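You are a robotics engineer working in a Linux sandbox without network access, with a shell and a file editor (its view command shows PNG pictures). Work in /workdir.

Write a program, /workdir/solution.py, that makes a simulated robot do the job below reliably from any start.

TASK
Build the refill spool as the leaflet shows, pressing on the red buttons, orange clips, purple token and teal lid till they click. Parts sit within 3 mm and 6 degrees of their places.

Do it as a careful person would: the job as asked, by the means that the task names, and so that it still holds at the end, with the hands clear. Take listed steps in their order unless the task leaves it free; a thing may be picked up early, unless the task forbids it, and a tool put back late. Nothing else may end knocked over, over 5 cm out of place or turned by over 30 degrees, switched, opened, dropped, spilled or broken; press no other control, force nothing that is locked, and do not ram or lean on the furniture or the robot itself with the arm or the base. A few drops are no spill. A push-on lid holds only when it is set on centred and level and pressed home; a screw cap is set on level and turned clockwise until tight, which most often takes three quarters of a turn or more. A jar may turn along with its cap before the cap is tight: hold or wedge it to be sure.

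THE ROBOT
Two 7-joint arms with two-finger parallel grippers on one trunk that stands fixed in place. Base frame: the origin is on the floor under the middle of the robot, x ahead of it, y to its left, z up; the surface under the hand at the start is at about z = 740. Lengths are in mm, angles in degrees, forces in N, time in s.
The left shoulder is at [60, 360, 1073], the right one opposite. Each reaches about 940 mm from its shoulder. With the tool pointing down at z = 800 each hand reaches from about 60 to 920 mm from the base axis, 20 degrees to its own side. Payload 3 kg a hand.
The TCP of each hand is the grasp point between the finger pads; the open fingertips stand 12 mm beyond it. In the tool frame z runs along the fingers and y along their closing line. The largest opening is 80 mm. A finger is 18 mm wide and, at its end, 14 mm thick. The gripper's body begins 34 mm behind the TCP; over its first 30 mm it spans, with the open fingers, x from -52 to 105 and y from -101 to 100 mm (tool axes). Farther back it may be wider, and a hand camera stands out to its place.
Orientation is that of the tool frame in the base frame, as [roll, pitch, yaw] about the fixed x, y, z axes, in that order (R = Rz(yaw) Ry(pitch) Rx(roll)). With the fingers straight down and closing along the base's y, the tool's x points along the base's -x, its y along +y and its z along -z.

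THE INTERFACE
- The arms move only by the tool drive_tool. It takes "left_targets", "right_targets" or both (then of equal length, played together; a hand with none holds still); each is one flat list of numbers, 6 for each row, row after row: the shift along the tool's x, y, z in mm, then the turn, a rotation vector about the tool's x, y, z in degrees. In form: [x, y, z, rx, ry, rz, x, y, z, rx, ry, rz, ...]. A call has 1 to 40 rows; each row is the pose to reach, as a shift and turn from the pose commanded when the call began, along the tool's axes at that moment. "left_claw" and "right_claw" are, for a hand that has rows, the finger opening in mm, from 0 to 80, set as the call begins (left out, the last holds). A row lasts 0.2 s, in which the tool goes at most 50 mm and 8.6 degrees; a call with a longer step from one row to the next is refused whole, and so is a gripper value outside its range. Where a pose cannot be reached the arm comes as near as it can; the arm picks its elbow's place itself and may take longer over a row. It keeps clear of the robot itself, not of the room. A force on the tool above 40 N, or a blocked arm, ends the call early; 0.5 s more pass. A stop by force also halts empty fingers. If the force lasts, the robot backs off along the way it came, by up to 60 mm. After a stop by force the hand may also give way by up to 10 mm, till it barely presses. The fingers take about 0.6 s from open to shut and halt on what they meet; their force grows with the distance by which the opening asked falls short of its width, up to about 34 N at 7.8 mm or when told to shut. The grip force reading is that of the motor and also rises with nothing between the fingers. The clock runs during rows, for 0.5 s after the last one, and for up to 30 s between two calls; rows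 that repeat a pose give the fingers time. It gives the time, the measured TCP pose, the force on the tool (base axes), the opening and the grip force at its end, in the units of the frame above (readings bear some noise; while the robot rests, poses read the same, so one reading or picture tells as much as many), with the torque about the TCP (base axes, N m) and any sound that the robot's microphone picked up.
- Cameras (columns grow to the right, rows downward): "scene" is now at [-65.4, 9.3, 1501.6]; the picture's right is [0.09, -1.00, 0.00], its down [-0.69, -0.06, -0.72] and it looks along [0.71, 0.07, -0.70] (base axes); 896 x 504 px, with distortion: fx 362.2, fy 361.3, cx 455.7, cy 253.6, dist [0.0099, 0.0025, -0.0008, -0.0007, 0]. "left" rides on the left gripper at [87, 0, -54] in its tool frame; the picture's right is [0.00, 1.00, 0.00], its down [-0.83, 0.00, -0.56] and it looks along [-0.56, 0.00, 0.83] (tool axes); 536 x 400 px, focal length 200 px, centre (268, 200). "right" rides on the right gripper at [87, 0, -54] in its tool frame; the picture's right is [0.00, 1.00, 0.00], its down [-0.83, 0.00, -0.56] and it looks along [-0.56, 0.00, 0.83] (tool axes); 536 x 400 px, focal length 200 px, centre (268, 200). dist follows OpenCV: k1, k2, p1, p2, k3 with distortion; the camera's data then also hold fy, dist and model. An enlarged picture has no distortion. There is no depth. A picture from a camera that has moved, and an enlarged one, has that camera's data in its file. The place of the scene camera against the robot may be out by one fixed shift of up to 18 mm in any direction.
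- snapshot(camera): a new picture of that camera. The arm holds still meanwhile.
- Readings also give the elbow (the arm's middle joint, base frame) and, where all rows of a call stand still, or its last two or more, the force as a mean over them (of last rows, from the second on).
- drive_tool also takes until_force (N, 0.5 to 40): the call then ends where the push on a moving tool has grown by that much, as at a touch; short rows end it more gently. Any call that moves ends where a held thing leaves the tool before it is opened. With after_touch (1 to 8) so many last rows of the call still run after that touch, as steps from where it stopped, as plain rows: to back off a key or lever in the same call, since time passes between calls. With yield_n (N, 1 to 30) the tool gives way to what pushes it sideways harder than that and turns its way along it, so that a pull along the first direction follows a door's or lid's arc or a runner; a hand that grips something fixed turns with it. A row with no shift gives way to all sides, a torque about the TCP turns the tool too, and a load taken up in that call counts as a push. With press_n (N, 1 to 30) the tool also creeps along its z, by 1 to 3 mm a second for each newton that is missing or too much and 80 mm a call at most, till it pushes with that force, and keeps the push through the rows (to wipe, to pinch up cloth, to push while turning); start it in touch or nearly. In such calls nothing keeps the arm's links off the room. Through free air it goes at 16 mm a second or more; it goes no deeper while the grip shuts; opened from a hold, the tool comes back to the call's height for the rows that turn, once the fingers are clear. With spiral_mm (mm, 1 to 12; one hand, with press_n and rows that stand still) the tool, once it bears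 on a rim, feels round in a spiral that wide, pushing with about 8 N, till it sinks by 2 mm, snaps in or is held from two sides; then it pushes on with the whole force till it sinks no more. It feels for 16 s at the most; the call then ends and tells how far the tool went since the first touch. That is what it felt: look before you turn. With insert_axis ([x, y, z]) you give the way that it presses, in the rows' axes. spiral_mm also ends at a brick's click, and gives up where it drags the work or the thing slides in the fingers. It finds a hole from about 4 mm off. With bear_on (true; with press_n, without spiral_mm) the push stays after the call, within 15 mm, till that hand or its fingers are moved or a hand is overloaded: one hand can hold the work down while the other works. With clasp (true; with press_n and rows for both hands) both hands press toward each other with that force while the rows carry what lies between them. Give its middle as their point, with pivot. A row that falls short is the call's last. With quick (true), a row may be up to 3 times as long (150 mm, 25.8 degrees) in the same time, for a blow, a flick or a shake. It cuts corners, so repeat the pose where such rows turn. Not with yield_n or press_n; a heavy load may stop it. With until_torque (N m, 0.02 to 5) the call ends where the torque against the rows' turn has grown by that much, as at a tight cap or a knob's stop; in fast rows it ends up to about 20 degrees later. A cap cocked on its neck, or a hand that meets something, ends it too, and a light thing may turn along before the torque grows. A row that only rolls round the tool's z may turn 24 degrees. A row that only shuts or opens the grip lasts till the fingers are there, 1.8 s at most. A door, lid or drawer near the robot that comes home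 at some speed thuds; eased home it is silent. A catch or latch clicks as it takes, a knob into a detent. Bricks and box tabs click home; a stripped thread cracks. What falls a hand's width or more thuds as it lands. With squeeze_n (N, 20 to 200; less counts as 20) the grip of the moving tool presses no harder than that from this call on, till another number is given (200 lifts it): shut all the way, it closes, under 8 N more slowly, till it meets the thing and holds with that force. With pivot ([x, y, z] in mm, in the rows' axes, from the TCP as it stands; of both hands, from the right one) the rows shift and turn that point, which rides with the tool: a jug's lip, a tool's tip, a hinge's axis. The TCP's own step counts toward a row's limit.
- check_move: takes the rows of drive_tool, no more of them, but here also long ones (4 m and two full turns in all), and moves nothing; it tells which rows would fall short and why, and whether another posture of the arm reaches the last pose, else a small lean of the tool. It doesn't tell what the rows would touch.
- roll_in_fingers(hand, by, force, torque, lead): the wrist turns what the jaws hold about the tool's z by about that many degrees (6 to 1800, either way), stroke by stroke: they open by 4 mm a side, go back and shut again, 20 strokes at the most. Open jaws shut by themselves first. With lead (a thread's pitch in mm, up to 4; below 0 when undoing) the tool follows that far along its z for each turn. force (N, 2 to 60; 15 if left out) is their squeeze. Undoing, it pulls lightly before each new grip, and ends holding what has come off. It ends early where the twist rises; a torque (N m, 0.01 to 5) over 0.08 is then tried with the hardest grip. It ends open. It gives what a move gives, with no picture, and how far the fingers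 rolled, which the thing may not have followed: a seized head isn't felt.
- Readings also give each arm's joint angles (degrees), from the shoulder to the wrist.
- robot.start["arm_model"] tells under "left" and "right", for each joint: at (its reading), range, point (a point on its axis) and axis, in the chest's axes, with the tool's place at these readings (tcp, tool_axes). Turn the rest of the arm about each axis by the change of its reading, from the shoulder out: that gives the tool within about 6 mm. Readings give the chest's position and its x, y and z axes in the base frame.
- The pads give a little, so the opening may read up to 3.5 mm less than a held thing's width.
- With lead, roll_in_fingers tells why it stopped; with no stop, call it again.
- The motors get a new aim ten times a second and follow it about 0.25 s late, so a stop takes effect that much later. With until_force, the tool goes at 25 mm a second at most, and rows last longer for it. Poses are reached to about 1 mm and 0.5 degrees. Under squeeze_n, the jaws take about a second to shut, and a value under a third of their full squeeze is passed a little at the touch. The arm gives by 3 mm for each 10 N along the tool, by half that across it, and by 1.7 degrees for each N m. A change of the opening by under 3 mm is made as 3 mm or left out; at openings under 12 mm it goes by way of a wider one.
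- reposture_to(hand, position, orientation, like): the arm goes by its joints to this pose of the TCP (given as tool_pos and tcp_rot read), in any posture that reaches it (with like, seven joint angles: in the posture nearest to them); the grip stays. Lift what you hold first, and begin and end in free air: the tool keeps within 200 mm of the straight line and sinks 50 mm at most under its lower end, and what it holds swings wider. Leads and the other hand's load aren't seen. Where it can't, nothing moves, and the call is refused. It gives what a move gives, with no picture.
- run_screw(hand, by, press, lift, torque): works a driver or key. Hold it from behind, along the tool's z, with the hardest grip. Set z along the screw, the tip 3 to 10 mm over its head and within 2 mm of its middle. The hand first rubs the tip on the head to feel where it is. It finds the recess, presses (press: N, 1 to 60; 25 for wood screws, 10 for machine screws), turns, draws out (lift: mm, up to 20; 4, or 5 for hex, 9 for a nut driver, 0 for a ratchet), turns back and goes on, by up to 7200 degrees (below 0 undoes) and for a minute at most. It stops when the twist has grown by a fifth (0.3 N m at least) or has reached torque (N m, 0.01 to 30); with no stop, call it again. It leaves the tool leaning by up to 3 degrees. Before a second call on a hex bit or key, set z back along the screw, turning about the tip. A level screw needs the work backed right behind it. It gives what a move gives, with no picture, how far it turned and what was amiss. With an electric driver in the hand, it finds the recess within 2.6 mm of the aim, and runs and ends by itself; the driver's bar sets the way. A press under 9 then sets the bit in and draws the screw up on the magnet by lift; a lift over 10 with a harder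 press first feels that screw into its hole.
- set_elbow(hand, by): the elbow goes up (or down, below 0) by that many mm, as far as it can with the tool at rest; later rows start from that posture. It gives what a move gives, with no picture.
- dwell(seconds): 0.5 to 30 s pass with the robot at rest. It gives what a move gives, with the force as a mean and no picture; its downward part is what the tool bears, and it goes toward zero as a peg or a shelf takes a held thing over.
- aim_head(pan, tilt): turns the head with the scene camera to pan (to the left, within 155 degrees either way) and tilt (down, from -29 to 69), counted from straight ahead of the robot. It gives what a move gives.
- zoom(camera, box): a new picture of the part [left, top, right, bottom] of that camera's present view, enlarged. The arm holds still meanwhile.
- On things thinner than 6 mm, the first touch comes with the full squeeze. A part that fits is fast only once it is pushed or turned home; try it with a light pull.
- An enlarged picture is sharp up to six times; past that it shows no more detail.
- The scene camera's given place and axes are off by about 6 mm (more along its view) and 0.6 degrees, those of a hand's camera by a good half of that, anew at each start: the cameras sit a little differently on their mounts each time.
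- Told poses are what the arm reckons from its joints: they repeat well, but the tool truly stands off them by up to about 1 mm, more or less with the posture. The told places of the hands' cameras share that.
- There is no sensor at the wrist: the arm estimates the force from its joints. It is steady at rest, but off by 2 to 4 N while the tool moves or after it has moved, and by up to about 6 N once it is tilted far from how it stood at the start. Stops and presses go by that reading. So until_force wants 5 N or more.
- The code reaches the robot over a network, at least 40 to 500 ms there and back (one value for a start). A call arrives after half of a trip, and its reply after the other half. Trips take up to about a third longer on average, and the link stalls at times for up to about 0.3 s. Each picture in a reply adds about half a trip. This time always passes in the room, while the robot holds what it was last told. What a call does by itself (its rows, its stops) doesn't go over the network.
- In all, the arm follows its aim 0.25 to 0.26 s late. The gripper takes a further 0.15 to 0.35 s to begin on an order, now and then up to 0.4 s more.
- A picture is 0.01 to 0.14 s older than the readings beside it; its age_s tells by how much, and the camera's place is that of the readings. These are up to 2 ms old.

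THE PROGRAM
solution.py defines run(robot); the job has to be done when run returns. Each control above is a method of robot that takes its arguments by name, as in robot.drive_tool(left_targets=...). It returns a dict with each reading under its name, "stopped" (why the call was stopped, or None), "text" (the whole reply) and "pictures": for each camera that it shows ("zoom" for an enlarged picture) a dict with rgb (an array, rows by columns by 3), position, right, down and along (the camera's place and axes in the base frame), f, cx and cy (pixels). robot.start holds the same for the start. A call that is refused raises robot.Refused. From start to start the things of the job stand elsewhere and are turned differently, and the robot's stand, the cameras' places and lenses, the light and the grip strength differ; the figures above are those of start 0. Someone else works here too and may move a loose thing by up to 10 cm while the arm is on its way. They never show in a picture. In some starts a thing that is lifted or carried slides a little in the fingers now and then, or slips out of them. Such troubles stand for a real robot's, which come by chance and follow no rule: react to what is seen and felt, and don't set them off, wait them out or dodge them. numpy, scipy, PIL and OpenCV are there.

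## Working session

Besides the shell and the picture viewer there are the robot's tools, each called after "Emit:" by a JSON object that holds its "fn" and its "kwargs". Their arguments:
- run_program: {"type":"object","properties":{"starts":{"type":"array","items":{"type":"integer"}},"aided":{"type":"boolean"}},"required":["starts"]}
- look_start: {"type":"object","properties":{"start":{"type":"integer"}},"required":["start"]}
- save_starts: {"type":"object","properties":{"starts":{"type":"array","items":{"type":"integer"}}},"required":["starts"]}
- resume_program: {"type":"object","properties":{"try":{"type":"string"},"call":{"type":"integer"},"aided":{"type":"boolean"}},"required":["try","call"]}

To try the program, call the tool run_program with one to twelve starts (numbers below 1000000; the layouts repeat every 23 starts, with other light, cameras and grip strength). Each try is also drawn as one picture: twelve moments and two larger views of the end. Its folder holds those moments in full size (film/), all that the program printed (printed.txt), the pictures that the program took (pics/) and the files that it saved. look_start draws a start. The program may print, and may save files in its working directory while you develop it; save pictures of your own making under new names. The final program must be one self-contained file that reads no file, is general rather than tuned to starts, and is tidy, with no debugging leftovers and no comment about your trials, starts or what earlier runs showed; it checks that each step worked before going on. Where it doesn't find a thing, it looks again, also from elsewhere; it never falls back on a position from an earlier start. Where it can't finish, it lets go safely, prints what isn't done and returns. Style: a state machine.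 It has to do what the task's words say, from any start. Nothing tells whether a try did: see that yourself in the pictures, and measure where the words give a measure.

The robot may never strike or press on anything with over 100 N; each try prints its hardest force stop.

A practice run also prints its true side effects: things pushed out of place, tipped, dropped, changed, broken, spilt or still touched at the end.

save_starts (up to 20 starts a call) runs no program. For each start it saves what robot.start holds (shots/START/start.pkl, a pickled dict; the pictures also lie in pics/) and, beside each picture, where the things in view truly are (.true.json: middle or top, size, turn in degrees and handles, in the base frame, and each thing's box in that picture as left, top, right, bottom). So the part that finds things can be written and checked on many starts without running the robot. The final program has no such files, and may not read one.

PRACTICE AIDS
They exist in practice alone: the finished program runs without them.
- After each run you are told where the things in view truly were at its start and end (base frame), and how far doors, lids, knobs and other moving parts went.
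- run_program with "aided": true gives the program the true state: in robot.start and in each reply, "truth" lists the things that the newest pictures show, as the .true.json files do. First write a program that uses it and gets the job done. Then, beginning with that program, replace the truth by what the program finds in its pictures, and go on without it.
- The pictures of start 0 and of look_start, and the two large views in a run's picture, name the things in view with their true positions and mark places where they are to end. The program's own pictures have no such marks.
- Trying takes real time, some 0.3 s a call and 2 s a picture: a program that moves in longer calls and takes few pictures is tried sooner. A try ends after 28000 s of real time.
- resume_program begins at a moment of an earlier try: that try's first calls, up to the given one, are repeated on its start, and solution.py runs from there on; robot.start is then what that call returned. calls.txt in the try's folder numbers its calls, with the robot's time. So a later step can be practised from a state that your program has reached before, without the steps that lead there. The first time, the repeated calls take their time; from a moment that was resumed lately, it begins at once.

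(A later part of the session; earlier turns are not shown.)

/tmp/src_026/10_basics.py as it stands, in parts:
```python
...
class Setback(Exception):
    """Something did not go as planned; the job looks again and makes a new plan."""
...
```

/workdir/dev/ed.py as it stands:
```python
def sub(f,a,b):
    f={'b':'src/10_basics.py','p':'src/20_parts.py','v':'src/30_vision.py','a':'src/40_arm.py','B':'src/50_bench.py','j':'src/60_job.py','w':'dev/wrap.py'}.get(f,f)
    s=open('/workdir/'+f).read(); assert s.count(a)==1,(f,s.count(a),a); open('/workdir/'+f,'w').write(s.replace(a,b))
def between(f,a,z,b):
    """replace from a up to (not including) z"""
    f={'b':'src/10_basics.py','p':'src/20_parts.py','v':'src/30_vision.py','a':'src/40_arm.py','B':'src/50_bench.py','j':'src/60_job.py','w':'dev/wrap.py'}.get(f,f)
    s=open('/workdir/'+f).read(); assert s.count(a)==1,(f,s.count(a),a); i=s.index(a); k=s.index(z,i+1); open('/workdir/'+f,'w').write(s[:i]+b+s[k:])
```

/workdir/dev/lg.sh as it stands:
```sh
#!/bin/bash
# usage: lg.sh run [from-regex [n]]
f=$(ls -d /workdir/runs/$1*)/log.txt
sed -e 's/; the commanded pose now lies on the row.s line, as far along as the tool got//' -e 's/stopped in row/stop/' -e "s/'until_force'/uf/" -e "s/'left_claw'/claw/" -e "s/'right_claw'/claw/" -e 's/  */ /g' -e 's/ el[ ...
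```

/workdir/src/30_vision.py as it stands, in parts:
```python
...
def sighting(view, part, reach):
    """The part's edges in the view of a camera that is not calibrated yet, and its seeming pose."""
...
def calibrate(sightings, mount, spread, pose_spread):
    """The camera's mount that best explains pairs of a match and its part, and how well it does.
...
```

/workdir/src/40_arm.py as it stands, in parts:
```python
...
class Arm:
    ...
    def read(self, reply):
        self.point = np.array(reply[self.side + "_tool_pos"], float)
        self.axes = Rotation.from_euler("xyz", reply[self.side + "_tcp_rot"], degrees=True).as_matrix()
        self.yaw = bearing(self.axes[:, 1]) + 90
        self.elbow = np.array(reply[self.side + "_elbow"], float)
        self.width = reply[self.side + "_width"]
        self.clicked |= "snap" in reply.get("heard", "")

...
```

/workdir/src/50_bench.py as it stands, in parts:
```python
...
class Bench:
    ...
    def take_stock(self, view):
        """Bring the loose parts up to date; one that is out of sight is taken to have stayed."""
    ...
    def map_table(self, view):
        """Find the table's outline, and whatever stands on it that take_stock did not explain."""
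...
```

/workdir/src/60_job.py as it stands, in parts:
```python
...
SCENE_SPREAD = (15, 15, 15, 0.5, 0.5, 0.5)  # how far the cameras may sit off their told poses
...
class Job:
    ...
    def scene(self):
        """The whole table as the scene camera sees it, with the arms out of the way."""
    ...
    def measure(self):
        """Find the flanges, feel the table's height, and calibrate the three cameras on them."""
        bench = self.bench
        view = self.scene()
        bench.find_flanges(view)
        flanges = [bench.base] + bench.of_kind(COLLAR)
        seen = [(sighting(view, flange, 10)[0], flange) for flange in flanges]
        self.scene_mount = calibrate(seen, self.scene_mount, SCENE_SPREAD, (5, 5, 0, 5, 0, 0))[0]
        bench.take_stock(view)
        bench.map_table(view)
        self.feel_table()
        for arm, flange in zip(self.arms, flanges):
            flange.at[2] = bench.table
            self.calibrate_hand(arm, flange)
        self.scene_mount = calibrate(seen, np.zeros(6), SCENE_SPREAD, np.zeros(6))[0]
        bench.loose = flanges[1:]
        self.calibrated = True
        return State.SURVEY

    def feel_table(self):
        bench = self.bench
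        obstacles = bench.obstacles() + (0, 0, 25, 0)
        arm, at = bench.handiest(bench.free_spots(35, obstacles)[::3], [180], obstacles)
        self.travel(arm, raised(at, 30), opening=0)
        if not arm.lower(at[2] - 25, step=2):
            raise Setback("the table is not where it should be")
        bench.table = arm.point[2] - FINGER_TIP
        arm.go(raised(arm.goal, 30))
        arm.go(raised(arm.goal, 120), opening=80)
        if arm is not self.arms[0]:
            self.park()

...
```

```bash
cd /workdir && cat src/30_vision.py
```

```text
# ---------------------------------------------------------------- seeing

HUES = {"table": (213, 14), "red": (0, 11), "orange": (27, 14), "teal": (176, 18),
        "purple": (279, 26)}
# How far a fit may take each number of a pose from its guess.
UPRIGHT = vec(10, 10, 0, 20, 0, 0)
FLOATING = vec(30, 30, 30, 20, 0, 0)
TUMBLED = vec(30, 30, 30, 20, 20, 20)


def camera_axes(picture):
    axes = np.column_stack([picture["right"], picture["down"], picture["along"]])
    return Rotation.from_matrix(axes).as_matrix()


class View:
    """A picture and its camera. Pixels that are known to show something else can be hidden."""

    def __init__(self, picture, mount):
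        self.rgb = cv2.GaussianBlur(picture["rgb"].astype(np.float32), (0, 0), 0.9)
        self.focal, self.centre = picture["f"], vec(picture["cx"], picture["cy"]) - 0.5
        self.told = np.array(picture["position"], float), camera_axes(picture)
        self.clear = np.ones(self.rgb.shape[:2], np.uint8)
        self.screens = np.empty((0, 4))     # upright cylinders that may stand before a part
        self.masks = {}
        self.remount(mount)

    def remount(self, mount):
        """Shift and turn the camera off its told pose, along its own axes."""
        position, axes = self.told
        self.position, self.axes = position + axes @ mount[:3], axes @ turn(mount[3:6])

    def reframe(self, origin, axes):
        """From now on, take points in another frame."""
        self.position, self.axes = (self.position - origin) @ axes, axes.T @ self.axes

    def project(self, points):
        seen = (points - self.position) @ self.axes
        return self.focal * seen[..., :2] / np.maximum(seen[..., 2:], 5) + self.centre

    def on_level(self, pixels, z):
        rays = np.c_[(pixels - self.centre) / self.focal, np.ones(len(pixels))] @ self.axes.T
        return self.position + rays * ((z - self.position[2]) / np.minimum(rays[:, 2:], -1e-3))

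    def pixels_per_mm(self, point):
        return self.focal / norm(point - self.position)

    def paint(self, image, solid, value, margin):
        hull = cv2.convexHull(np.round(self.project(solid)).astype(np.int32))
        cv2.fillConvexPoly(image, hull, value)
        cv2.polylines(image, [hull], True, value, 2 * margin + 1)

    def hide(self, solids, margin=1):
        for solid in solids:
            self.paint(self.clear, solid, 0, margin)

    def mask(self, *colours):
        if not self.masks:
            hue, saturation, value = cv2.split(cv2.cvtColor(self.rgb / 255, cv2.COLOR_RGB2HSV))
            chroma = saturation * value
            vivid = (saturation > 0.28) & (chroma > 0.07)
            plain = {name: vivid & (abs(wrap(hue - middle)) < half)
                     for name, (middle, half) in HUES.items()}
            light = np.median(value[plain["table"]]) if plain["table"].any() else 0.5
            plain["dark"] = (value < 0.5 * light) & (chroma < 0.16 * light)
            plain["white"] = ~vivid & (value > 0.6 * light)
            plain["table"] &= ~plain["dark"]
            self.masks = {(name,): mask.astype(np.uint8) for name, mask in plain.items()}
        if colours not in self.masks:
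            self.masks[colours] = np.max([self.masks[name,] for name in colours], axis=0)
        return self.masks[colours]


def mosaic(tiles, mount):
    """One view out of several enlarged pictures of the scene camera."""
    focal = max(tile["f"] for tile in tiles)
    corners = np.array([(corner - vec(tile["cx"], tile["cy"])) * focal / tile["f"]
                        for tile in tiles for corner in ((0, 0), tile["rgb"].shape[1::-1])])
    centre = -corners.min(0) - 0.5
    size = tuple(int(side) for side in np.ptp(corners, axis=0))
    rgb = np.zeros((size[1], size[0], 3), np.uint8)
    covered = np.zeros(rgb.shape[:2], np.uint8)
    for tile in tiles:
        scale = focal / tile["f"]
        shift = centre - scale * vec(tile["cx"] - 0.5, tile["cy"] - 0.5)
        warp = np.c_[scale * np.eye(2), shift]
        cv2.warpAffine(tile["rgb"], warp, size, rgb, borderMode=cv2.BORDER_TRANSPARENT)
        covered |= cv2.warpAffine(np.ones(tile["rgb"].shape[:2], np.uint8), warp, size)
    cx, cy = centre + 0.5
    view = View(tiles[0] | {"rgb": rgb, "f": focal, "cx": cx, "cy": cy}, mount)
    view.clear &= covered
    return view


def zoom_box(picture, points):
    """The box of a camera's whole picture that holds these points, with the picture's shape."""
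    seen = (points - picture["position"]) @ camera_axes(picture)
    pixels = picture["f"] * seen[:, :2] / np.maximum(seen[:, 2:], 5) + (picture["cx"], picture["cy"])
    size = vec(*picture["rgb"].shape[1::-1])
    low, high = np.clip(pixels.min(0), 0, size), np.clip(pixels.max(0), 0, size)
    half = size / 2 * max(((high - low) / size).max(), 1 / 6)
    middle = np.clip((low + high) / 2, half, size - half)
    return [int(round(side)) for side in np.r_[middle - half, middle + half]]


def lookup(image, pixels):
    """The image's values at an array of rows by columns by (u, v); 0 outside the picture."""
    if not pixels.size:
        return np.zeros(pixels.shape[:2] + image.shape[2:], image.dtype)
    how = cv2.INTER_NEAREST if image.dtype == np.uint8 else cv2.INTER_LINEAR
    return cv2.remap(image, pixels.astype(np.float32), None, how)


def silhouette(view, kind, at, count):
    """Points of the part's own frame along its outline in the view, and the outward normals."""
    rims = []
    for solid in kind.solids:
        pixels = view.project(place(solid, at))
        order = cv2.convexHull(pixels.astype(np.float32), returnPoints=False)[:, 0]
        order = np.append(order, order[0])
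        sides = np.diff(pixels[order], axis=0)
        normals = sides[:, ::-1] * (1, -1) / np.maximum(norm(sides), 1e-6)[:, None]
        rims.append((solid[order], pixels[order], normals, np.r_[0, np.cumsum(norm(sides))]))
    spacing = max(rim[3][-1] for rim in rims) / count
    points, outward = [], []
    for corners, _, normals, run in rims:
        stations = np.arange(spacing / 2, run[-1], spacing)
        own = np.column_stack([np.interp(stations, run, axis) for axis in corners.T])
        normal = normals[np.searchsorted(run, stations) - 1]
        beyond = view.project(place(own, at)) + 0.5 * normal
        free = np.ones(len(own), bool)
        for _, pixels, walls, _ in rims:
            free &= (beyond @ walls.T - (pixels[:-1] * walls).sum(1)).max(1) > 0
        points.append(own[free])
        outward.append(normal[free])
    return np.vstack(points), np.vstack(outward)


def screened(points, eye, columns):
    """Which of the points lie behind upright cylinders, seen from the eye."""
    ray = (eye - points)[:, None]
    toward = columns[:, :2] - points[:, None, :2]
    above = columns[:, 3] - points[:, 2:]
    nearest = (toward * ray[..., :2]).sum(2) / np.maximum(norm(ray[..., :2]) ** 2, 1e-6)
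    nearest = np.clip(nearest, 0, above / ray[..., 2])
    return ((norm(toward - nearest[..., None] * ray[..., :2]) < columns[:, 2]) & (above > 1)).any(1)


def edges(view, kind, at):
    """The part's edges in the view: points of its own frame, normals in the picture, tints."""
    own_eye = (view.position - at[:3]) @ attitude(at)
    points, _, facing, _ = np.split(kind.marks, 4, axis=1)
    shown = ((own_eye - points) * facing).sum(1) > 0.1 * norm(own_eye - points)
    on_top = shown & (facing[:, 2] > 0)
    shown[on_top] = ~screened(points[on_top], own_eye, np.array(kind.columns, float))
    points, outward, facing, tints = np.split(kind.marks[shown], 4, axis=1)
    along = view.project(place(points + 0.01 * np.cross(facing, outward), at))
    along -= view.project(place(points, at))
    normals = along[:, ::-1] * (-1, 1) / np.maximum(norm(along), 1e-9)[:, None]
    if kind.outline:
        rim, rim_normals = silhouette(view, kind, at, 90)
        points, normals = np.vstack([points, rim]), np.vstack([normals, rim_normals])
        tints = np.vstack([tints, np.tile(TINTS[kind.outline], (len(rim), 1))])
    shown = ~screened(place(points, at), view.position, view.screens)
    return points[shown], normals[shown], tints[shown]


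def edge_scores(view, kind, at, shifts, step):
    """How well the part's edges show in the view, for each of the shifts from this pose."""
    points, normals, tints = edges(view, kind, at)
    pixels = view.project(place(points, at) + shifts[:, None])
    aside = normals * max(1.2, 0.8 * step * view.pixels_per_mm(at[:3]))
    inner, outer = pixels - aside, pixels + aside
    rise = ((lookup(view.rgb, inner) - lookup(view.rgb, outer)) * tints).sum(2)
    return share(np.clip(rise, 0, 1), lookup(view.clear, inner) & lookup(view.clear, outer))


def patch_scores(view, kind, at, shifts, step):
    """How well the part's outline bounds its colours against the table, for each shift."""
    points, normals = silhouette(view, kind, at, 40)
    pixels = view.project(place(points, at) + shifts[:, None])
    aside = normals * max(1.5, 0.8 * step * view.pixels_per_mm(at[:3]))
    inner, outer = pixels - aside, pixels + aside
    fits = lookup(view.mask(*kind.colours), inner) & lookup(view.mask("table"), outer)
    return share(fits, lookup(view.clear, inner) & lookup(view.clear, outer))


def share(good, clear):
    """The good share of the samples in each row, where a hidden one counts a quarter."""
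    return (good * clear).sum(-1) / np.maximum((0.25 + 0.75 * clear).sum(-1), 1)


def search(view, kind, around, reach, step, turns=(0,), scores=edge_scores):
    """The best score and pose on a grid of shifts and turns."""
    line = np.arange(-(reach // step), reach // step + 1) * step
    shifts = block(line, line, [0])
    best = 0, around
    for yaw in turns:
        at = around + pose(0, 0, 0, yaw)
        score = scores(view, kind, at, shifts, step)
        if score.max() > best[0]:
            best = score.max(), at + pose(*shifts[score.argmax()])
    return best


class Match:
    """Where the edges of a part show in a view, looked for within reach pixels of a pose."""

    def __init__(self, view, kind, at, reach):
        points, normals, tints = edges(view, kind, at)
        pixels = view.project(place(points, at))
        offsets = np.arange(-np.ceil(reach) - 2, np.ceil(reach) + 3)
        path = pixels[:, None] + normals[:, None] * offsets[:, None]
        level = (lookup(view.rgb, path) * tints[:, None]).sum(2)
        fall = level[:, :-2] - level[:, 2:]
        peaks = (fall[:, 1:-1] >= fall[:, :-2]) & (fall[:, 1:-1] > fall[:, 2:])
        nearness = np.exp(-0.5 * (offsets[2:-2] / reach) ** 2)
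        index = (peaks * fall[:, 1:-1] * nearness).argmax(1)
        row = np.arange(len(points))
        before, peak, after = (fall[row, index + k] for k in range(3))
        offset = offsets[index + 2] + (after - before) / np.maximum(
            2 * (2 * peak - before - after), 1e-6)
        self.view = view
        self.clear = lookup(view.clear, path).all(1)
        self.good = self.clear & peaks[row, index] & (peak > 0.2)
        self.points, self.normals = points[self.good], normals[self.good]
        self.pixels = (pixels + normals * offset[:, None])[self.good]

    def misses(self, at):
        return ((self.view.project(place(self.points, at)) - self.pixels) * self.normals).sum(1)

    def hits(self, at):
        near = self.good.copy()
        near[near] = abs(self.misses(at)) < max(1, 0.4 * self.view.pixels_per_mm(at[:3]))
        return near

    def quality(self, at):
        return share(self.hits(at), self.clear)


def refine(views, kind, at, slack, spread):
    """The quality and pose of the best fit to the edges, starting up to slack mm off."""
    prior = at
    spread = np.array(spread, float) * (1, 1, 1, kind.symmetry > 0, 1, 1)
    scale = views[0].pixels_per_mm(at[:3])
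    for reach in (slack, slack / 2, slack / 4, 0.4, 0.4):
        reach = max(reach * scale, 2)
        matches = [Match(view, kind, at, reach) for view in views]
        at = adjust(lambda at: np.concatenate([match.misses(at) for match in matches]),
                    at, prior, spread, reach / 4)
    return np.mean([match.quality(at) for match in matches]), at


def locate(view, kind, around, reach, spread=UPRIGHT, swing=12):
    """The quality and pose of the best fit within reach and swing of a guess."""
    turns = range(-swing, swing + 1, 6) if kind.oblong else (0,)
    at = search(view, kind, around, reach, np.clip(reach / 10, 1.5, 4), turns)[1]
    if kind.symmetry and not kind.oblong:
        at = refine([view], kind, at, 5, spread * (1, 1, 1, 0, 1, 1))[1]
        at = search(view, kind, at, 0, 1.5, range(-swing, swing + 1, 2))[1]
    return refine([view], kind, at, 2.5, spread)


def orient(view, kind, at, spread=UPRIGHT):
    """The best fit close to a place, whichever way round the part is."""
    period, swing = (180, 18) if kind.oblong else (90, 46)
    fits = [locate(view, kind, at + pose(0, 0, 0, yaw), 8, spread, swing)
            for yaw in range(0, kind.symmetry or 1, period)]
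    return max(fits, key=lambda fit: fit[0])


def detect(view, kind, count, table, spread=UPRIGHT):
    """Up to count parts of a kind that stand on the table, the likeliest first."""
    cell, step = 60, 3
    turns = range(0, kind.symmetry, 15) if kind.oblong else (0,)
    beside_table = cv2.dilate(view.mask("table"), np.ones((13, 13)))
    rows, columns = np.nonzero(view.mask(kind.colours[0]) & view.clear & beside_table)
    spots = view.on_level(np.c_[columns, rows], table + kind.height / 2)[:, :2]
    spots = spots[((spots > WORK_AREA[0]) & (spots < WORK_AREA[1])).all(1)]
    cells, sizes = np.unique(np.round(spots / cell) * cell, axis=0, return_counts=True)
    cells = [pose(*spot, table) for spot, size in zip(cells, sizes)
             if size > 15 * view.pixels_per_mm(vec(*spot, table))]

    def best_in(spot):
        return search(view, kind, spot, 0.7 * cell, step, turns, patch_scores)

    best, found = [best_in(spot) for spot in cells], []
    while best and len(found) < count:
        score, at = max(best, key=lambda fit: fit[0])
        if score < 0.45:
            break
        found.append(Part(kind, orient(view, kind, at, spread)[1]))
        view.hide(Part(kind, at).solids() + found[-1].solids())
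        best = [best_in(spot) if norm((fit[1] - at)[:2]) < 2 * kind.radius + cell else fit
                for spot, fit in zip(cells, best)]
    return found


def unexplained(view, kind, known, near):
    """The mask of a kind's colour, less what the known parts account for."""
    explained = np.zeros_like(view.clear)
    for part in known:
        for solid in part.solids():
            view.paint(explained, solid, int(part.kind.colours[0] == kind.colours[0]), 2)
    speck = np.ones((int(2 * view.pixels_per_mm(near)) + 1,) * 2)
    return cv2.morphologyEx(view.mask(kind.colours[0]) & view.clear & ~explained, cv2.MORPH_OPEN, speck)


def patch_middle(view, mask, kind, near):
    """The middle of the patch of a mask that could be a part at about that point, if there is one."""
    pixels, middle, scale = np.argwhere(mask)[:, ::-1], view.project(near), view.pixels_per_mm(near)
    for _ in range(4):
        patch = pixels[norm(pixels - middle) < (kind.span + 8) * scale]
        if len(patch) < 0.2 * kind.radius * kind.height * scale ** 2:
            return None
        middle = patch.mean(0)
    return middle


def triangulate(views, pixels, near):
    """The point that is seen at these pixels; with too few of them it stays close to near."""
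    def misses(point):
        return np.concatenate([view.project(point) - pixel
                               for view, pixel in zip(views, pixels) if pixel is not None])

    return adjust(misses, near, near, (30, 30, 30), 30)


def resting_poses(views, kind, middle):
    """Fits of a part with about that middle, in the likeliest ways that it can lie or lean."""
    step = max(kind.radius, kind.height / 2) / 4
    shifts = step * block(*[(-1, 0, 1)] * 3)
    rough = []
    for tilt in (0, 15, 35, 60, 90) + (() if kind.reversible else (135, 180)):
        for way in range(0, 360, 30) if tilt % 180 else [0]:
            turns = range(0, kind.symmetry, 90 if 40 < tilt < 180 else 30) if kind.oblong else [0]
            for yaw in turns:
                at = vec(0, 0, 0, way + yaw, *(tilt * heading(way))[:2])
                at[:3] = middle - place(kind.middle, at)
                scores = sum(edge_scores(view, kind, at, shifts, step) for view in views)
                rough.append((scores.max(), at + pose(*shifts[scores.argmax()])))
    rough.sort(key=lambda fit: -fit[0])
    fits = sorted((refine(views, kind, at, 1.5 * step, TUMBLED) for _, at in rough[:24]),
                  key=lambda fit: -fit[0])
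    for _, at in fits[:4] if kind.symmetry and not kind.oblong else ():
        at = search(views[0], kind, at, 0, 1.5, range(0, kind.symmetry, 2))[1]
        fits.append(refine(views, kind, at, 2.5, TUMBLED))
    return fits


def evidence(views, kind, at):
    """The points of a part's edges that show where a pose has them, less half of those that don't."""
    matches = [Match(view, kind, at, 2) for view in views]
    return sum(1.5 * match.hits(at).sum() - 0.5 * match.clear.sum() for match in matches)


def sighting(view, part, reach):
    """The part's edges in the view of a camera that is not calibrated yet, and its seeming pose."""
    quality, at = max((locate(view, part.kind, part.at + pose(0, 0, rise), reach, FLOATING)
                       for rise in (0, -12, 12)), key=lambda fit: fit[0])
    if quality < 0.5:
        raise Setback(f"the {part.kind.name} is not where it was seen")
    return Match(view, part.kind, at, 2), at


def calibrate(sightings, mount, spread, pose_spread):
    """The camera's mount that best explains pairs of a match and its part, and how well it does.

    The parts' poses are adjusted along with it, within pose_spread.
    """
    parts = list(dict.fromkeys(part for _, part in sightings))
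    prior = np.concatenate([mount] + [part.at for part in parts])
    spread = np.concatenate([spread] + [pose_spread] * len(parts))

    def misses(values):
        for part, at in zip(parts, values[6:].reshape(-1, 6)):
            part.at = at.copy()
        for match, _ in sightings:
            match.view.remount(values)
        return np.concatenate([match.misses(part.at) for match, part in sightings])

    values = prior
    for scale in (30, 8, 2, 0.5):
        values = adjust(misses, values, prior, spread, scale)
    misses(values)
    return values[:6], min(match.quality(part.at) for match, part in sightings)
```

```bash
cd /workdir && cat src/20_parts.py
```

```text
# ---------------------------------------------------------------- the parts

# Weights of red, green and blue under which an edge of that colour is a step of about 1.
TINTS = {
    "white": vec(1, 0, 0) / 60,
    "dark": vec(0, 0, -1) / 30,
    "black": vec(-1, -1, -1) / 60,
    "red": vec(2, -1, -1) / 80,
    "orange": vec(1, 0, -1) / 40,
    "teal": vec(-1, 4, -3) / 90,
    "purple": vec(1, -2, 1) / 60,
}
QUARTERS = (0, 90, 180, 270)
DIAGONALS = (45, 135, 225, 315)
ALL_ROUND = tuple(range(0, 360, 15))


def ring(radius, z=0.0, count=48):
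    return np.array([radius * heading(a) + z * UP for a in np.arange(count) * 360 / count])


def turned(*profile):
    return np.vstack([ring(radius, z) for radius, z in profile])


def block(xs, ys, zs):
    return np.array(list(product(xs, ys, zs)), float)


def tube(inner, outer, top):
    return [(x, y, 0.55 * (outer - inner), top) for x, y, _ in ring((inner + outer) / 2, 0, 32)]


def mark(tint, points, outward, facing=UP):
    """Rows of a point on an edge, the way that its tint falls, its face's normal, and the tint."""
    return np.hstack(np.broadcast_arrays(points, outward, facing, TINTS[tint]))


def round_mark(tint, radius, centre, count, hole=False, facing=UP):
    outward = ring(1, 0, count)
    return mark(tint, centre + radius * outward, -outward if hole else outward, facing)


def box_mark(tint, length, width, centre, yaw=0.0, hole=False):
    outward = np.repeat(ring(1, 0, 4), 6, axis=0)
    along = np.cross(UP, outward) * np.tile(np.linspace(-0.75, 0.75, 6), 4)[:, None]
    points = (outward + along) * (length / 2, width / 2, 0)
    return mark(tint, points @ spin(yaw).T + centre, outward @ spin(yaw + 180 * hole).T)


@dataclass(frozen=True)
class Grip:
    """A way to hold a part, in its own frame; the fingers close square to yaw."""
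    yaw: float
    width: float
    tips: float
    x: float = 0.0
    y: float = 0.0
    cost: float = 0.0


def wall_grips(angles, radius, width, tips):
    return [Grip(angle + side, width, tips, *(radius * heading(angle))[:2])
            for angle in angles for side in (-90, 90)]


@dataclass(eq=False)
class Kind:
    name: str
    colours: tuple
    solids: list              # convex pieces, as their corners
    columns: list             # (x, y, radius, top) of upright cylinders that cover it
    grips: list
    entry: float              # height over its seat at which it meets what guides it
    deep_grips: list = None   # safer ones that serve only to move it about the table
    outline: str = None       # tint of its outline, where that is sharp
    marks: list = field(default_factory=list)
    symmetry: float = 0       # turn after which it looks the same; 0 if it is round
    oblong: bool = False      # whether its outline shows how it is turned
    reversible: bool = False  # whether it is the same upside down
    release: float = 0        # height over its seat at which the fingers have to let go
    press_radius: float = 0   # how far from its middle the fingertips can press on it
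    clicks: bool = False

    def __post_init__(self):
        self.corners = np.vstack(self.solids)
        self.middle = (self.corners.min(0) + self.corners.max(0)) / 2
        self.height = self.corners[:, 2].max()
        self.radius = norm(self.corners[:, :2]).max()
        self.large = self.radius > 50
        self.berth = 6 if self.height > 15 else 24      # room that it needs beside the spool
        self.pressed = self.clicks or self.release > 0
        self.span = norm(self.corners - self.middle).max()
        self.deep_grips = self.deep_grips or self.grips
        self.marks = np.vstack([np.empty((0, 12)), *self.marks])


def pin_hole(tint):
    return round_mark(tint, 3.3, 0.3 * UP, 24, hole=True, facing=-UP)


def stave_piece(first, last):
    return np.array([radius * heading(angle) + (-40, 0, z) for radius in (33.3, 47.1)
                     for angle in np.linspace(first, last, 3) for z in (0, 45.8)])


RIM = 88                                                  # radius of the flanges
PLATE = turned((RIM, 0), (RIM, 4))
PLATE_MARKS = [round_mark("white", RIM, 3.3 * UP, 96)] + [
    round_mark("white", 6.2, 66 * heading(a) + 4 * UP, 16, hole=True) for a in DIAGONALS]
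CLIP_FRAME = block((-7.55, 7.55), (-13.2, 13.2), [0])     # printed round a clip's seat
BETWEEN_PINS = [angle + off for angle in DIAGONALS for off in (0, -15, 15)]

BASE = Kind(
    "post flange", ("white",),
    solids=[PLATE] + [block((37, 43), (-7, 7), (4, 62)) @ spin(a) for a in QUARTERS],
    columns=[(0, 0, RIM, 4)] + [(*(40 * heading(a))[:2], 7, 62) for a in QUARTERS],
    marks=PLATE_MARKS + [round_mark("white", 25.75, 4 * UP, 24, hole=True)],
    grips=wall_grips(QUARTERS, 40, 6, 28), symmetry=90, entry=0)
STAVE = Kind(
    "hub stave", ("dark",), outline="dark",
    solids=[stave_piece(a, a + 13.9) for a in np.arange(5) * 13.9 - 34.75],
    columns=[(*(40 * heading(a) - (40, 0, 0))[:2], 7.5, 46) for a in range(-28, 29, 8)],
    marks=[box_mark("black", 6.5, 14.7, 45.8 * UP)] * 2,
    grips=[Grip(side, 15, tips, -0.6, cost=cost)
           for side in (-90, 90) for tips, cost in ((24, 0), (33, 2))],
    symmetry=360, oblong=True, reversible=True, entry=58)
COIL = Kind(
    "refill coil", ("purple", "white"), outline="purple",
    solids=[turned((76, 0), (77.5, 1.5), (77.5, 42.5), (76, 44))], columns=[(0, 0, 78, 44)],
    marks=[round_mark("purple", 50.5, 44 * UP, 96, hole=True)] + [
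        box_mark("white", 26, 9, 64 * heading(a) + 44 * UP, a)[np.r_[6:12, 18:24]]
        for a in DIAGONALS],
    grips=wall_grips(BETWEEN_PINS, 62.7, 30.5, 26),
    symmetry=90, reversible=True, entry=46, release=22, press_radius=63)
COLLAR = Kind(
    "collar flange", ("white",),
    solids=[PLATE, turned((29, 4), (29, 16))], columns=[(0, 0, RIM, 4)] + tube(24, 29, 16),
    marks=PLATE_MARKS + [
        round_mark("white", 3.4, 40 * heading(a) + 4 * UP, 8, hole=True) for a in QUARTERS] + [
        box_mark("orange", 15.1, 26.4, vec(x, 0, 4)) for x in (-73, 73)] + [
        box_mark("orange", 12, 23.3, vec(x, 0, 4), hole=True) for x in (-73, 73)] + [
        round_mark("white", 13.15, vec(0, -70, 4), 16, hole=True),
        round_mark("white", 11.85, vec(0, -70, 4), 16)],
    grips=[Grip(a, 58, 6) for a in BETWEEN_PINS], symmetry=360, entry=12)
BUTTON = Kind(
    "lock button", ("red",), outline="red",
    solids=[turned((7.5, 0), (7.5, 11), (5.5, 13))], columns=[(0, 0, 7.5, 13)],
    marks=[pin_hole("red")],
    grips=[Grip(a, 15, 2.5) for a in ALL_ROUND], entry=8, clicks=True)
SLEEVE = Kind(
    "drier sleeve", ("teal",), outline="teal",
    solids=[turned((25.3, 0), (25.3, 52)), turned((28, 52), (28, 61.2), (27.3, 61.9))],
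    columns=tube(22.5, 28, 62),
    grips=[Grip(a, 56, 54.5) for a in ALL_ROUND], deep_grips=[Grip(a, 56, 46) for a in ALL_ROUND],
    entry=52)
CARTRIDGE = Kind(
    "silica gel cartridge", ("orange", "white"),
    solids=[turned((21.5, 0), (21.5, 41), (20.8, 41.7)), turned((7, 41), (7, 52), (6, 53))],
    columns=[(0, 0, 21.1, 41), (0, 0, 7, 53)],
    marks=[mark("orange", ring(21.3, 5, 64), -UP, ring(1, 0, 64)),
           mark("orange", ring(21.3, 36.2, 64), UP, ring(1, 0, 64)),
           round_mark("white", 21.2, 41.3 * UP, 32), round_mark("white", 6.1, 53 * UP, 16),
           round_mark("orange", 20, 0 * UP, 48, facing=-UP)],
    grips=[Grip(a, 14, 43.5) for a in ALL_ROUND], deep_grips=[Grip(a, 42, 22) for a in ALL_ROUND],
    entry=59, release=26)
LID = Kind(
    "vented lid", ("teal",), outline="teal",
    solids=[turned((21.5, 0), (21.5, 4)), turned((28, 4), (28, 12), (27, 13))],
    columns=[(0, 0, 28, 13)],
    marks=[round_mark("teal", 1.9, 9 * heading(a) + 13 * UP, 6, hole=True)
           for a in range(0, 360, 60)],
    grips=[Grip(a, 56, 5) for a in ALL_ROUND], deep_grips=[Grip(a, 56, 2.5) for a in ALL_ROUND],
    symmetry=60, entry=4, clicks=True)
TOKEN = Kind(
    "purple token", ("purple",), outline="purple",
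    solids=[turned((12.1, 0), (12.1, 8.2), (10.1, 10.2))], columns=[(0, 0, 12, 10)],
    marks=[pin_hole("purple")],
    grips=[Grip(a, 24, 2.5) for a in ALL_ROUND], entry=6, clicks=True)
CLIP = Kind(
    "strand clip", ("orange",), outline="red",
    solids=[block((-5.8, 5.8), (-11.8, 11.8), (0.2, 7))] + [
        block((-5.8, 5.8), (side, 11.8 * side), (6, 12.8)) for side in (-1, 1)],
    columns=[(0, y, 7.5, 13) for y in (-6, 0, 6)],
    marks=[pin_hole("red")] + [
        mark("red", block(np.linspace(-5, 5, 12), [side], [12.8]), vec(0, -side, 0))
        for side in (-1, 1)],
    grips=[Grip(a, 12 if a % 180 else 24, 2.5) for a in QUARTERS],
    symmetry=180, oblong=True, entry=6, clicks=True)

# The leaflet's steps: each kind with its seats, in the frame of the post flange.
LEAFLET = [
    (STAVE, [pose(*(40 * heading(a))[:2], 4, a) for a in QUARTERS]),
    (COIL, [pose(0, 0, 4)]),
    (COLLAR, [pose(0, 0, 50)]),
    (BUTTON, [pose(*(40 * heading(a))[:2], 54) for a in QUARTERS]),
    (SLEEVE, [pose(0, 0, 14)]),
    (CARTRIDGE, [pose(0, 0, 17.5)]),
    (LID, [pose(0, 0, 72)]),
    (TOKEN, [pose(0, -70, 54)]),
    (CLIP, [pose(-73, 0, 54), pose(73, 0, 54)]),
]


@dataclass(eq=False)
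class Part:
    kind: Kind
    at: np.ndarray

    def solids(self):
        return [place(solid, self.at) for solid in self.kind.solids]

    def middle(self):
        return place(self.kind.middle, self.at)

    def tilt(self):
        return abs(wrap(norm(self.at[4:])))

    def columns(self):
        if self.tilt() > 5:
            corners, middle = place(self.kind.corners, self.at), self.middle()[:2]
            return np.array([(*middle, norm(corners[:, :2] - middle).max(), corners[:, 2].max())])
        own = np.array(self.kind.columns, float)
        tops = place(own[:, [0, 1, 3]], self.at)
        return np.c_[tops[:, :2], own[:, 2], tops[:, 2]]

    def level_grips(self, off_centre):
        """The grips that close along a level line, however the part lies or leans."""
        kind, axes = self.kind, attitude(self.at)
        leeway = 0.7 * kind.radius if kind.oblong else 7
        asides = np.linspace(-leeway, leeway, 7) if off_centre else [0]
        lines = [(heading(grip.yaw + 90), grip.width,
                  vec(grip.x, grip.y, grip.tips + 6) if kind.large else kind.middle)
                 for grip in kind.deep_grips]
        if not kind.large:
            lines += [(line, np.ptp(kind.corners @ line), kind.middle)
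                      for line in (UP, -UP, heading(90), heading(-90))]
        bottom = place(kind.corners, self.at)[:, 2].min()
        for (line, width, point), aside in product(lines, asides):
            slope, yaw = abs((axes @ line)[2]), bearing(axes @ line) - 90
            sink = min(6, place(point, self.at)[2] - bottom - 2)
            x, y, tips = point + (aside * heading(yaw) - sink * UP) @ axes
            if slope < 0.45:
                yield Grip(yaw - self.at[3], width, tips, x, y, 150 * slope ** 2 + abs(aside))


def assembly(fitted):
    """The post flange with the parts that are fitted to it, as one kind to look for."""
    parts = [Part(BASE, pose(0, 0, 0))] + fitted
    kinds = [part.kind for part in parts]
    marks = [np.c_[place(part.kind.marks[:, :3], part.at),
                   part.kind.marks[:, 3:6] @ spin(part.at[3]).T, part.kind.marks[:, 6:]]
             for part in parts if part.kind in (BASE, COLLAR)]
    pins = [turned((3, 50), (3, 60.7), (1.7, 62))[::3] + 40 * heading(a) for a in QUARTERS]
    pins_stand_out = COIL in kinds and COLLAR not in kinds
    return Kind("spool", ("white",), solids=pins, outline="white" if pins_stand_out else None,
                columns=np.vstack([part.columns() for part in parts]), marks=marks,
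                grips=[], entry=0, symmetry=360 if COLLAR in kinds else 90)
```

```bash
cd /workdir && cat src/40_arm.py; cat dev/ed.py
```

```text
# ---------------------------------------------------------------- the arms

FINGER_TIP = 12.0        # how far the fingertips stand beyond the TCP
FULL_STRETCH = 708.0     # shoulder to wrist, a little short of a straight elbow
UTMOST_STRETCH = 717.0   # the same, for fetching a part that lies far out
YAW_RANGE = 145.0        # either way from the middle of the last joint's range
REST_POSTURE = [-12, -27, -20, 156, -12, 50, -22]
HAND_CAMERA = {"position": vec(87, 0, -54), "right": (0, 1, 0), "down": (-0.83, 0, -0.56),
               "along": (-0.56, 0, 0.83), "f": 200, "cx": 268, "cy": 200,
               "rgb": np.empty((400, 536))}
HAND_BODY = np.vstack([
    block(np.linspace(-20, 20, 6), np.linspace(-101, 101, 26), [-34]),
    block((-31, 31), np.linspace(-101, 101, 26), (-45, -65, -85, -105)),
    block((-55, -42), (-17, 0, 17), (-44, -64)),
    block(np.linspace(72, 107, 5), (-15, 0, 15), [-46]),
    block([112], (-25, 0, 25), [-62]), block([100], (-25, 0, 25), [-80]),
    ring(50, -120, 24), ring(50, -160, 24)])


def stance(point, yaw, lean=0.0):
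    """A pose of the tool: the TCP, the way that its camera faces from there, and its lean."""
    return vec(*point, yaw, lean)


def raised(at, by):
    return at + by * np.eye(len(at))[2]


def looking_at(point, yaw, height):
    """The stance that looks down on a point from the side toward yaw."""
    return stance(point + height * UP + (0.68 * (height + 54) - 87) * heading(yaw), yaw)


def finger_points(opening):
    near = opening / 2
    one = np.vstack([block((-9, 0, 9), near + vec(0, 7, 14), (FINGER_TIP, -5)),
                     block((-11, 0, 11), near + vec(20, 25), (-20, -30))])
    return one, one * (1, -1, 1)


def hand_points(at, opening):
    return np.vstack([HAND_BODY, *finger_points(opening)]) @ tool_axes(*at[3:]).T + at[:3]


def eye(at):
    """Where the hand's camera is at a stance."""
    return at[:3] + tool_axes(*at[3:]) @ HAND_CAMERA["position"]


def rise_over(points, columns, margin=0):
    """How far the points have to rise to be over all the columns that are within margin."""
    aside = norm(points[:, None, :2] - columns[:, :2]) - columns[:, 2]
    return (columns[:, 3] - points[:, None, 2])[aside < margin].max(initial=-np.inf)


def gaps(points, columns):
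    """How far the points stay from upright cylinders, below 0 inside one."""
    aside = norm(points[:, None, :2] - columns[:, :2]) - columns[:, 2]
    return np.maximum(aside, points[:, None, 2] - columns[:, 3])


class Arm:
    def __init__(self, robot, side):
        self.robot, self.side = robot, side
        sign = 1 if side == "left" else -1
        self.shoulder = vec(60, 360 * sign, 1073)
        self.middle_yaw = 180 - 45 * sign
        self.rest = stance((380, 550 * sign, 1000), 180)
        self.mount = np.zeros(6)
        self.clicked = self.slipped = False
        self.read(robot.start)
        self.aim = self.point.copy(), self.axes
        self.goal = self.unwound(stance(self.point, self.yaw))

    def read(self, reply):
        self.point = np.array(reply[self.side + "_tool_pos"], float)
        self.axes = Rotation.from_euler("xyz", reply[self.side + "_tcp_rot"], degrees=True).as_matrix()
        self.yaw = bearing(self.axes[:, 1]) + 90
        self.elbow = np.array(reply[self.side + "_elbow"], float)
        self.width = reply[self.side + "_width"]
        self.clicked |= "snap" in reply.get("heard", "")

    def wrist(self, at):
        """The middle of the wrist at a stance."""
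        along = tool_axes(*at[3:])[:, 2]
        flange = at[:3] - 207 * along
        outward = flange - self.shoulder
        outward -= along * (outward @ along)
        return flange - 88 * outward / norm(outward)

    def stretch(self, at):
        return norm(self.wrist(at) - self.shoulder)

    def twist(self, at):
        return wrap(at[3] - self.middle_yaw - bearing(at[:3] - self.shoulder))

    def unwound(self, at):
        yaw = self.middle_yaw + bearing(at[:3] - self.shoulder) + self.twist(at)
        return stance(at[:3], yaw, at[4])

    def reaches(self, at):
        limit = UTMOST_STRETCH if at[4] > 35 else FULL_STRETCH
        return self.stretch(at) <= limit and abs(self.twist(at)) <= YAW_RANGE

    def drawn_in(self, at, stretch=FULL_STRETCH - 5):
        """The stance, moved level toward the shoulder as far as it takes to be within stretch."""
        at = at.copy()
        while self.stretch(at) > stretch:
            at[:3] -= 4 * heading(bearing(at[:3] - self.shoulder))
        return at

    def clearance(self, at, opening, columns):
        """The least gap between the hand, with its wrist, and the columns."""
        columns = columns[norm(columns[:, :2] - at[:2]) - columns[:, 2] < 150 + 4 * abs(at[4])]
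        return min(gaps(hand_points(at, opening), columns).min(initial=99),
                   gaps(self.wrist(at)[None], columns).min(initial=199) - 70)

    def drive(self, stances, opening=None, **options):
        """Run through the stances, one a row. Tells why the call was stopped, if it was."""
        point, axes = self.aim
        rows = [np.r_[(at[:3] - point) @ axes, turn_between(axes, tool_axes(*at[3:]))]
                for at in stances]
        options[self.side + "_targets"] = [float(value) for value in np.concatenate(rows)]
        if opening is not None:
            options[self.side + "_claw"] = float(np.clip(opening, 0, 80))
        reply = self.robot.drive_tool(**options)
        self.read(reply)
        self.goal = stances[-1].copy()
        if reply["stopped"]:
            self.goal[2] = self.point[2]
        self.aim = self.goal[:3].copy(), tool_axes(*self.goal[3:])
        self.slipped = "left the tool" in (reply["stopped"] or "")
        if self.slipped:
            raise Setback(f"a part has slipped out of the {self.side} hand")
        return reply["stopped"]

    def settle(self):
        """In free air the tool stands where it is aimed, bar the joints' friction."""
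        point, axes = self.aim
        miss, twist = self.point - point, turn_between(axes, self.axes)
        if norm(miss) > 10 or norm(twist) > 4:
            raise Setback(f"the {self.side} hand did not get where it was sent")
        self.aim = (point + miss * np.where(abs(miss) > 1.6, 1, 0.3),
                    axes @ turn(twist * np.where(abs(twist) > 1, 1, 0.1)))

    def follow(self, stances, opening=None, step=45):
        """Move through free air, by way of the stances."""
        way = np.array([stance(self.aim[0], *self.goal[3:]), *stances])
        legs = np.diff(way, axis=0)
        run = np.r_[0, np.cumsum(np.maximum(norm(legs[:, :3]) / step, norm(legs[:, 3:]) / 7.5))]
        count = int(np.ceil(run[-1]))
        stations = np.r_[(np.arange(count) + 0.5) / max(count, 1), 1, 1, 1] * run[-1]
        rows = np.column_stack([np.interp(stations, run, axis) for axis in way.T])
        for first in range(0, len(rows), 40):
            stopped = self.drive(rows[first:first + 40], opening)
            if stopped:
                raise Setback(f"the {self.side} hand was stopped: {stopped}")
        self.settle()

    def go(self, at, opening=None, step=45):
        self.follow([self.unwound(at)], opening, step)

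    def resume(self):
        """Take up the measured pose after a move that ended somewhere else."""
        lean = bearing((-self.axes[2, 2], self.axes[:, 2] @ heading(self.yaw)))
        self.goal = self.unwound(stance(self.point, self.yaw, lean))
        self.aim = self.point.copy(), self.axes

    def travel(self, at, height, opening=None, step=45):
        """Go up to the height, across, and down; the hand turns well short of the table's back."""
        def lifted(low):
            return raised(low, max(0, height - low[2]))

        if self.goal[2] < height - 3:
            self.go(lifted(self.goal), step=step)
        if abs(self.unwound(at)[3] - self.goal[3]) + abs(at[4] - self.goal[4]) > 20:
            for end in (self.goal, lifted(at)):
                outward = (end[:3] - self.shoulder) * (1, 1, 0)
                if norm(outward) > 790:
                    self.go(end - stance(outward * (1 - 770 / norm(outward)), 0), step=step)
        self.go(lifted(at), opening, step)
        if at[2] < height:
            self.go(at, step=step)

    def park(self, height):
        """Go out of the scene camera's view, and put the elbow back if it has wandered."""
        if norm((self.goal - self.rest)[:3]) > 5:
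            self.travel(self.rest, height)
        if abs(self.elbow[1] - self.shoulder[1]) > 35:
            self.read(self.robot.reposture_to(hand=self.side, position=self.rest[:3].tolist(),
                                              orientation=[180, 0, 180], like=REST_POSTURE))
            self.resume()

    def feel_round(self, radius):
        """Search in a spiral, pressing lightly, until what is under the hand sinks in."""
        self.drive([self.goal], press_n=10, spiral_mm=radius)
        self.resume()

    def push(self, force):
        """Press down on what the hand touches with that force, and ease off."""
        at = self.goal.copy()
        self.drive([raised(at, -depth) for depth in np.arange(2, 31, 2)], until_force=force)
        self.drive([raised(at, self.point[2] - at[2])])

    def set_fingers(self, opening):
        self.drive([stance(self.aim[0], *self.goal[3:])], opening)

    def lower(self, z, force=8, step=4):
        """Feel straight down to z. Tells whether the hand met something."""
        at = self.goal.copy()
        for attempt in range(4):
            before = self.point[2]
            count = int(np.clip(np.ceil((self.aim[0][2] - z) / step), 1, 40))
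            levels = np.linspace(self.aim[0][2], z, count + 1)[1:]
            if not self.drive([raised(at, level - at[2]) for level in levels], until_force=force):
                return False
            if attempt and before - self.point[2] < 1:
                break
            step = min(step, 2)
        return True

    def picture(self, points):
        """An enlarged view of the points from the hand's camera, with the fingers hidden."""
        box = zoom_box(HAND_CAMERA, (points - self.point) @ self.axes)
        view = View(self.robot.zoom(camera=self.side, box=box)["pictures"]["zoom"], self.mount)
        view.hide([finger @ self.axes.T + self.point for finger in finger_points(self.width)], 4)
        return view


def sub(f,a,b):
    f={'b':'src/10_basics.py','p':'src/20_parts.py','v':'src/30_vision.py','a':'src/40_arm.py','B':'src/50_bench.py','j':'src/60_job.py','w':'dev/wrap.py'}.get(f,f)
    s=open('/workdir/'+f).read(); assert s.count(a)==1,(f,s.count(a),a); open('/workdir/'+f,'w').write(s.replace(a,b))
def between(f,a,z,b):
    """replace from a up to (not including) z"""
    f={'b':'src/10_basics.py','p':'src/20_parts.py','v':'src/30_vision.py','a':'src/40_arm.py','B':'src/50_bench.py','j':'src/60_job.py','w':'dev/wrap.py'}.get(f,f)
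    s=open('/workdir/'+f).read(); assert s.count(a)==1,(f,s.count(a),a); i=s.index(a); k=s.index(z,i+1); open('/workdir/'+f,'w').write(s[:i]+b+s[k:])
```

```bash
cd /workdir && for d in runs/02[3-7]_*; do grep "  calibrate" $d/log.txt | head -4 | python3 -c "
import sys,re
L=sys.stdin.read().splitlines()
if len(L)>=4:
    f=lambda s:[float(x) for x in re.findall(r'-?\d+\.?\d*',s.split('q')[1])]
    a,b=f(L[0]),f(L[3]); print('$d',a[0],b[0],[round(b[i]-a[i],1) for i in (1,2,5,6)], L[3].split('q')[0][12:])
"; done
```

```text
runs/023_start25 0.87 0.85 [-13.6, -2.5, -13.3, -1.6]  [ 0.89  8.47 10.58 -0.04  0.12 -0.31] 
runs/023_start26 0.85 0.86 [-17.9, 12.5, -19.3, 12.1]  [-8.23  2.86 22.83 -0.34 -0.1   0.61] 
runs/023_start27 0.89 0.81 [-8.5, 4.7, -10.4, 2.8]  [-2.74 -1.14 10.77 -0.34  0.    0.28] 
runs/023_start29 0.89 0.85 [-15.2, -11.1, -19.2, -10.5]  [-0.49  5.73 18.45 -0.25  0.64  0.51] 
runs/024_start30 0.88 0.86 [-16.1, 6.7, -13.1, 6.8]  [ 3.89  9.94  7.48  0.02 -0.48 -0.57] 
runs/024_start31 0.89 0.81 [-27.2, -6.4, -25.7, -7.4]  [ 2.88  5.45  2.38 -0.67  0.21 -0.59] 
runs/024_start32 0.89 0.88 [-32.0, -0.2, -26.9, 0.0]  [ 8.85  5.93  3.56 -0.8  -0.4  -1.03] 
runs/024_start33 0.9 0.83 [14.6, 11.4, 15.2, 9.1]  [-7.56 -7.58 -5.02  0.15 -0.13 -0.22] 
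runs/025_start34 0.87 0.78 [-35.2, 12.1, -32.2, 11.3]  [-9.26  6.29  8.58 -0.84 -0.08 -0.5 ] 
runs/025_start48 0.88 0.86 [2.3, -6.1, -0.8, -5.7]  [-1.73  3.59  0.1   0.24  0.34  0.6 ] 
runs/025_start50 0.89 0.83 [-18.5, -16.8, -20.5, -15.5]  [ 6.89 14.07  2.02  0.05  0.43  0.36] 
runs/025_start51 0.86 0.85 [-35.2, 5.3, -31.9, 5.4]  [-0.31  6.95  7.66 -0.82 -0.23 -0.66] 
runs/026_start52 0.88 0.85 [-5.3, 6.1, -0.6, 6.1]  [ 5.45  3.64  9.78  0.05 -0.45 -0.81] 
runs/026_start53 0.87 0.76 [-21.6, 2.0, -21.5, -0.2]  [-4.52 -5.21 10.47 -0.96  0.2  -0.09] 
runs/026_start54 0.88 0.79 [-2.7, -3.7, -5.4, -4.9]  [-4.01  0.52  6.51 -0.07  0.43  0.45] 
runs/026_start55 0.84 0.81 [-10.5, 2.7, -10.7, 2.0]  [ 4.32  0.91 18.08 -0.24 -0.23  0.05] 
runs/027_start70 0.89 0.84 [-22.4, -13.0, -23.9, -12.5]  [-0.84  3.11 12.89 -0.68  0.7   0.13] 
runs/027_start71 0.86 0.85 [-8.0, 6.9, -8.6, 7.7]  [-2.03  8.01  4.76  0.28 -0.27  0.33] 
runs/027_start72 0.86 0.82 [2.0, 5.4, 4.5, 4.9]  [-1.19 -2.16  5.05 -0.02 -0.15 -0.55] 
runs/027_start73 0.87 0.81 [-6.8, 8.0, -3.3, 8.8]  [-0.04  8.89 18.65  0.32 -0.33 -0.35] 
runs/027_start74 0.85 0.76 [-16.5, 6.0, -14.5, 3.9]  [ 1.3   2.42 -6.8  -0.4  -0.39 -0.07] 
runs/027_start75 0.82 0.81 [-4.0, -2.4, -6.4, -2.4]  [-7.22 -0.37 15.8  -0.07  0.6   0.34] 
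runs/027_start76 0.89 0.03 [-15.8, -1.5, 52.1, 50.8]  [-24.79 -40.12  48.74  -0.24  -1.15  -1.73] 
runs/027_start77 0.89 0.81 [-15.8, -3.3, -14.6, -5.0]  [ 5.47  1.14  5.16 -0.5  -0.05 -0.52] 
runs/027_start78 0.85 0.78 [-21.1, -0.4, -19.8, 1.3]  [ 8.11 10.58 15.27 -0.11 -0.39  0.06] 
runs/027_start79 0.88 0.84 [-15.1, 5.6, -12.0, 4.0]  [ 5.02  2.14 -8.97 -0.4  -0.54 -0.54] 
runs/027_start80 0.88 0.86 [2.9, -0.9, 2.4, -2.1]  [-10.25  -2.28  15.96   0.     0.68  -0.42] Traceback (most recent call last):
  File "<string>", line 6, in <module>
    a,b=f(L[0]),f(L[3]); print('runs/027_start69',a[0],b[0],[round(b[i]-a[i],1) for i in (1,2,5,6)], L[3].split('q')[0][12:])
                                                                   ~^^^
IndexError: list index out of range
```

```bash
cd /workdir && python3 - <<'E'
exec(open('dev/ed.py').read())
between('j','        seen = [(sighting(view, flange, 10)[0], flange) for flange in flanges]\n','        bench.take_stock(view)\n        bench.map_table(view)\n        self.feel_table()','        self.calibrate_scene(view, flanges, 10, (5, 5, 0, 5, 0, 0))\n')
sub('j','        self.scene_mount = calibrate(seen, np.zeros(6), SCENE_SPREAD, np.zeros(6))[0]\n','        self.calibrate_scene(self.scene(), flanges, 60, np.zeros(6))\n')
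sub('j','''    def feel_table(self):
''','''    def calibrate_scene(self, view, flanges, reach, pose_spread):
        sightings = [(sighting(view, flange, reach)[0], flange) for flange in flanges]
        mount, quality = calibrate(sightings, np.zeros(6), SCENE_SPREAD, pose_spread)
        if quality < 0.5:
            raise Setback("the scene camera shows the flanges elsewhere than they were measured")
        self.scene_mount = mount

    def feel_table(self):
''')
E
W=210 dev/lg.sh 027_start77 "SETBACK" 3; grep -n "SETBACK" runs/027_start7[478]/log.txt | cut -c1-220; grep -n "SETBACK" runs/027_start{69,70,71,72,73,75,79,80}/log.txt | cut -c1-200
```

```text
 SETBACK the spool is not where it was seen
== recover #354 t626 lock button
 #355 t628 r n0 {'seconds': 0.5} [ 379.7 -549.5 999.4] yaw-179.8 F [ 1.1 -0.5 -0.1] w 79.9 
runs/027_start77/log.txt:622:  SETBACK the spool is not where it was seen
runs/027_start77/log.txt:710:  SETBACK a part has slipped out of the left hand
runs/027_start78/log.txt:320:  SETBACK the left hand was stopped: stopped in row 5 (left hand): the force on the tool passed its limit at 40 N (the readings are from after the stop); the commanded pose is now the measure
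runs/027_start78/log.txt:739:  SETBACK a part has slipped out of the left hand
runs/027_start69/log.txt:45:  SETBACK the post flange is not where it was seen
runs/027_start70/log.txt:330:  SETBACK the refill coil has been moved
runs/027_start75/log.txt:331:  SETBACK the refill coil has been moved
runs/027_start79/log.txt:897:  SETBACK the strand clip is not where it was seen
```

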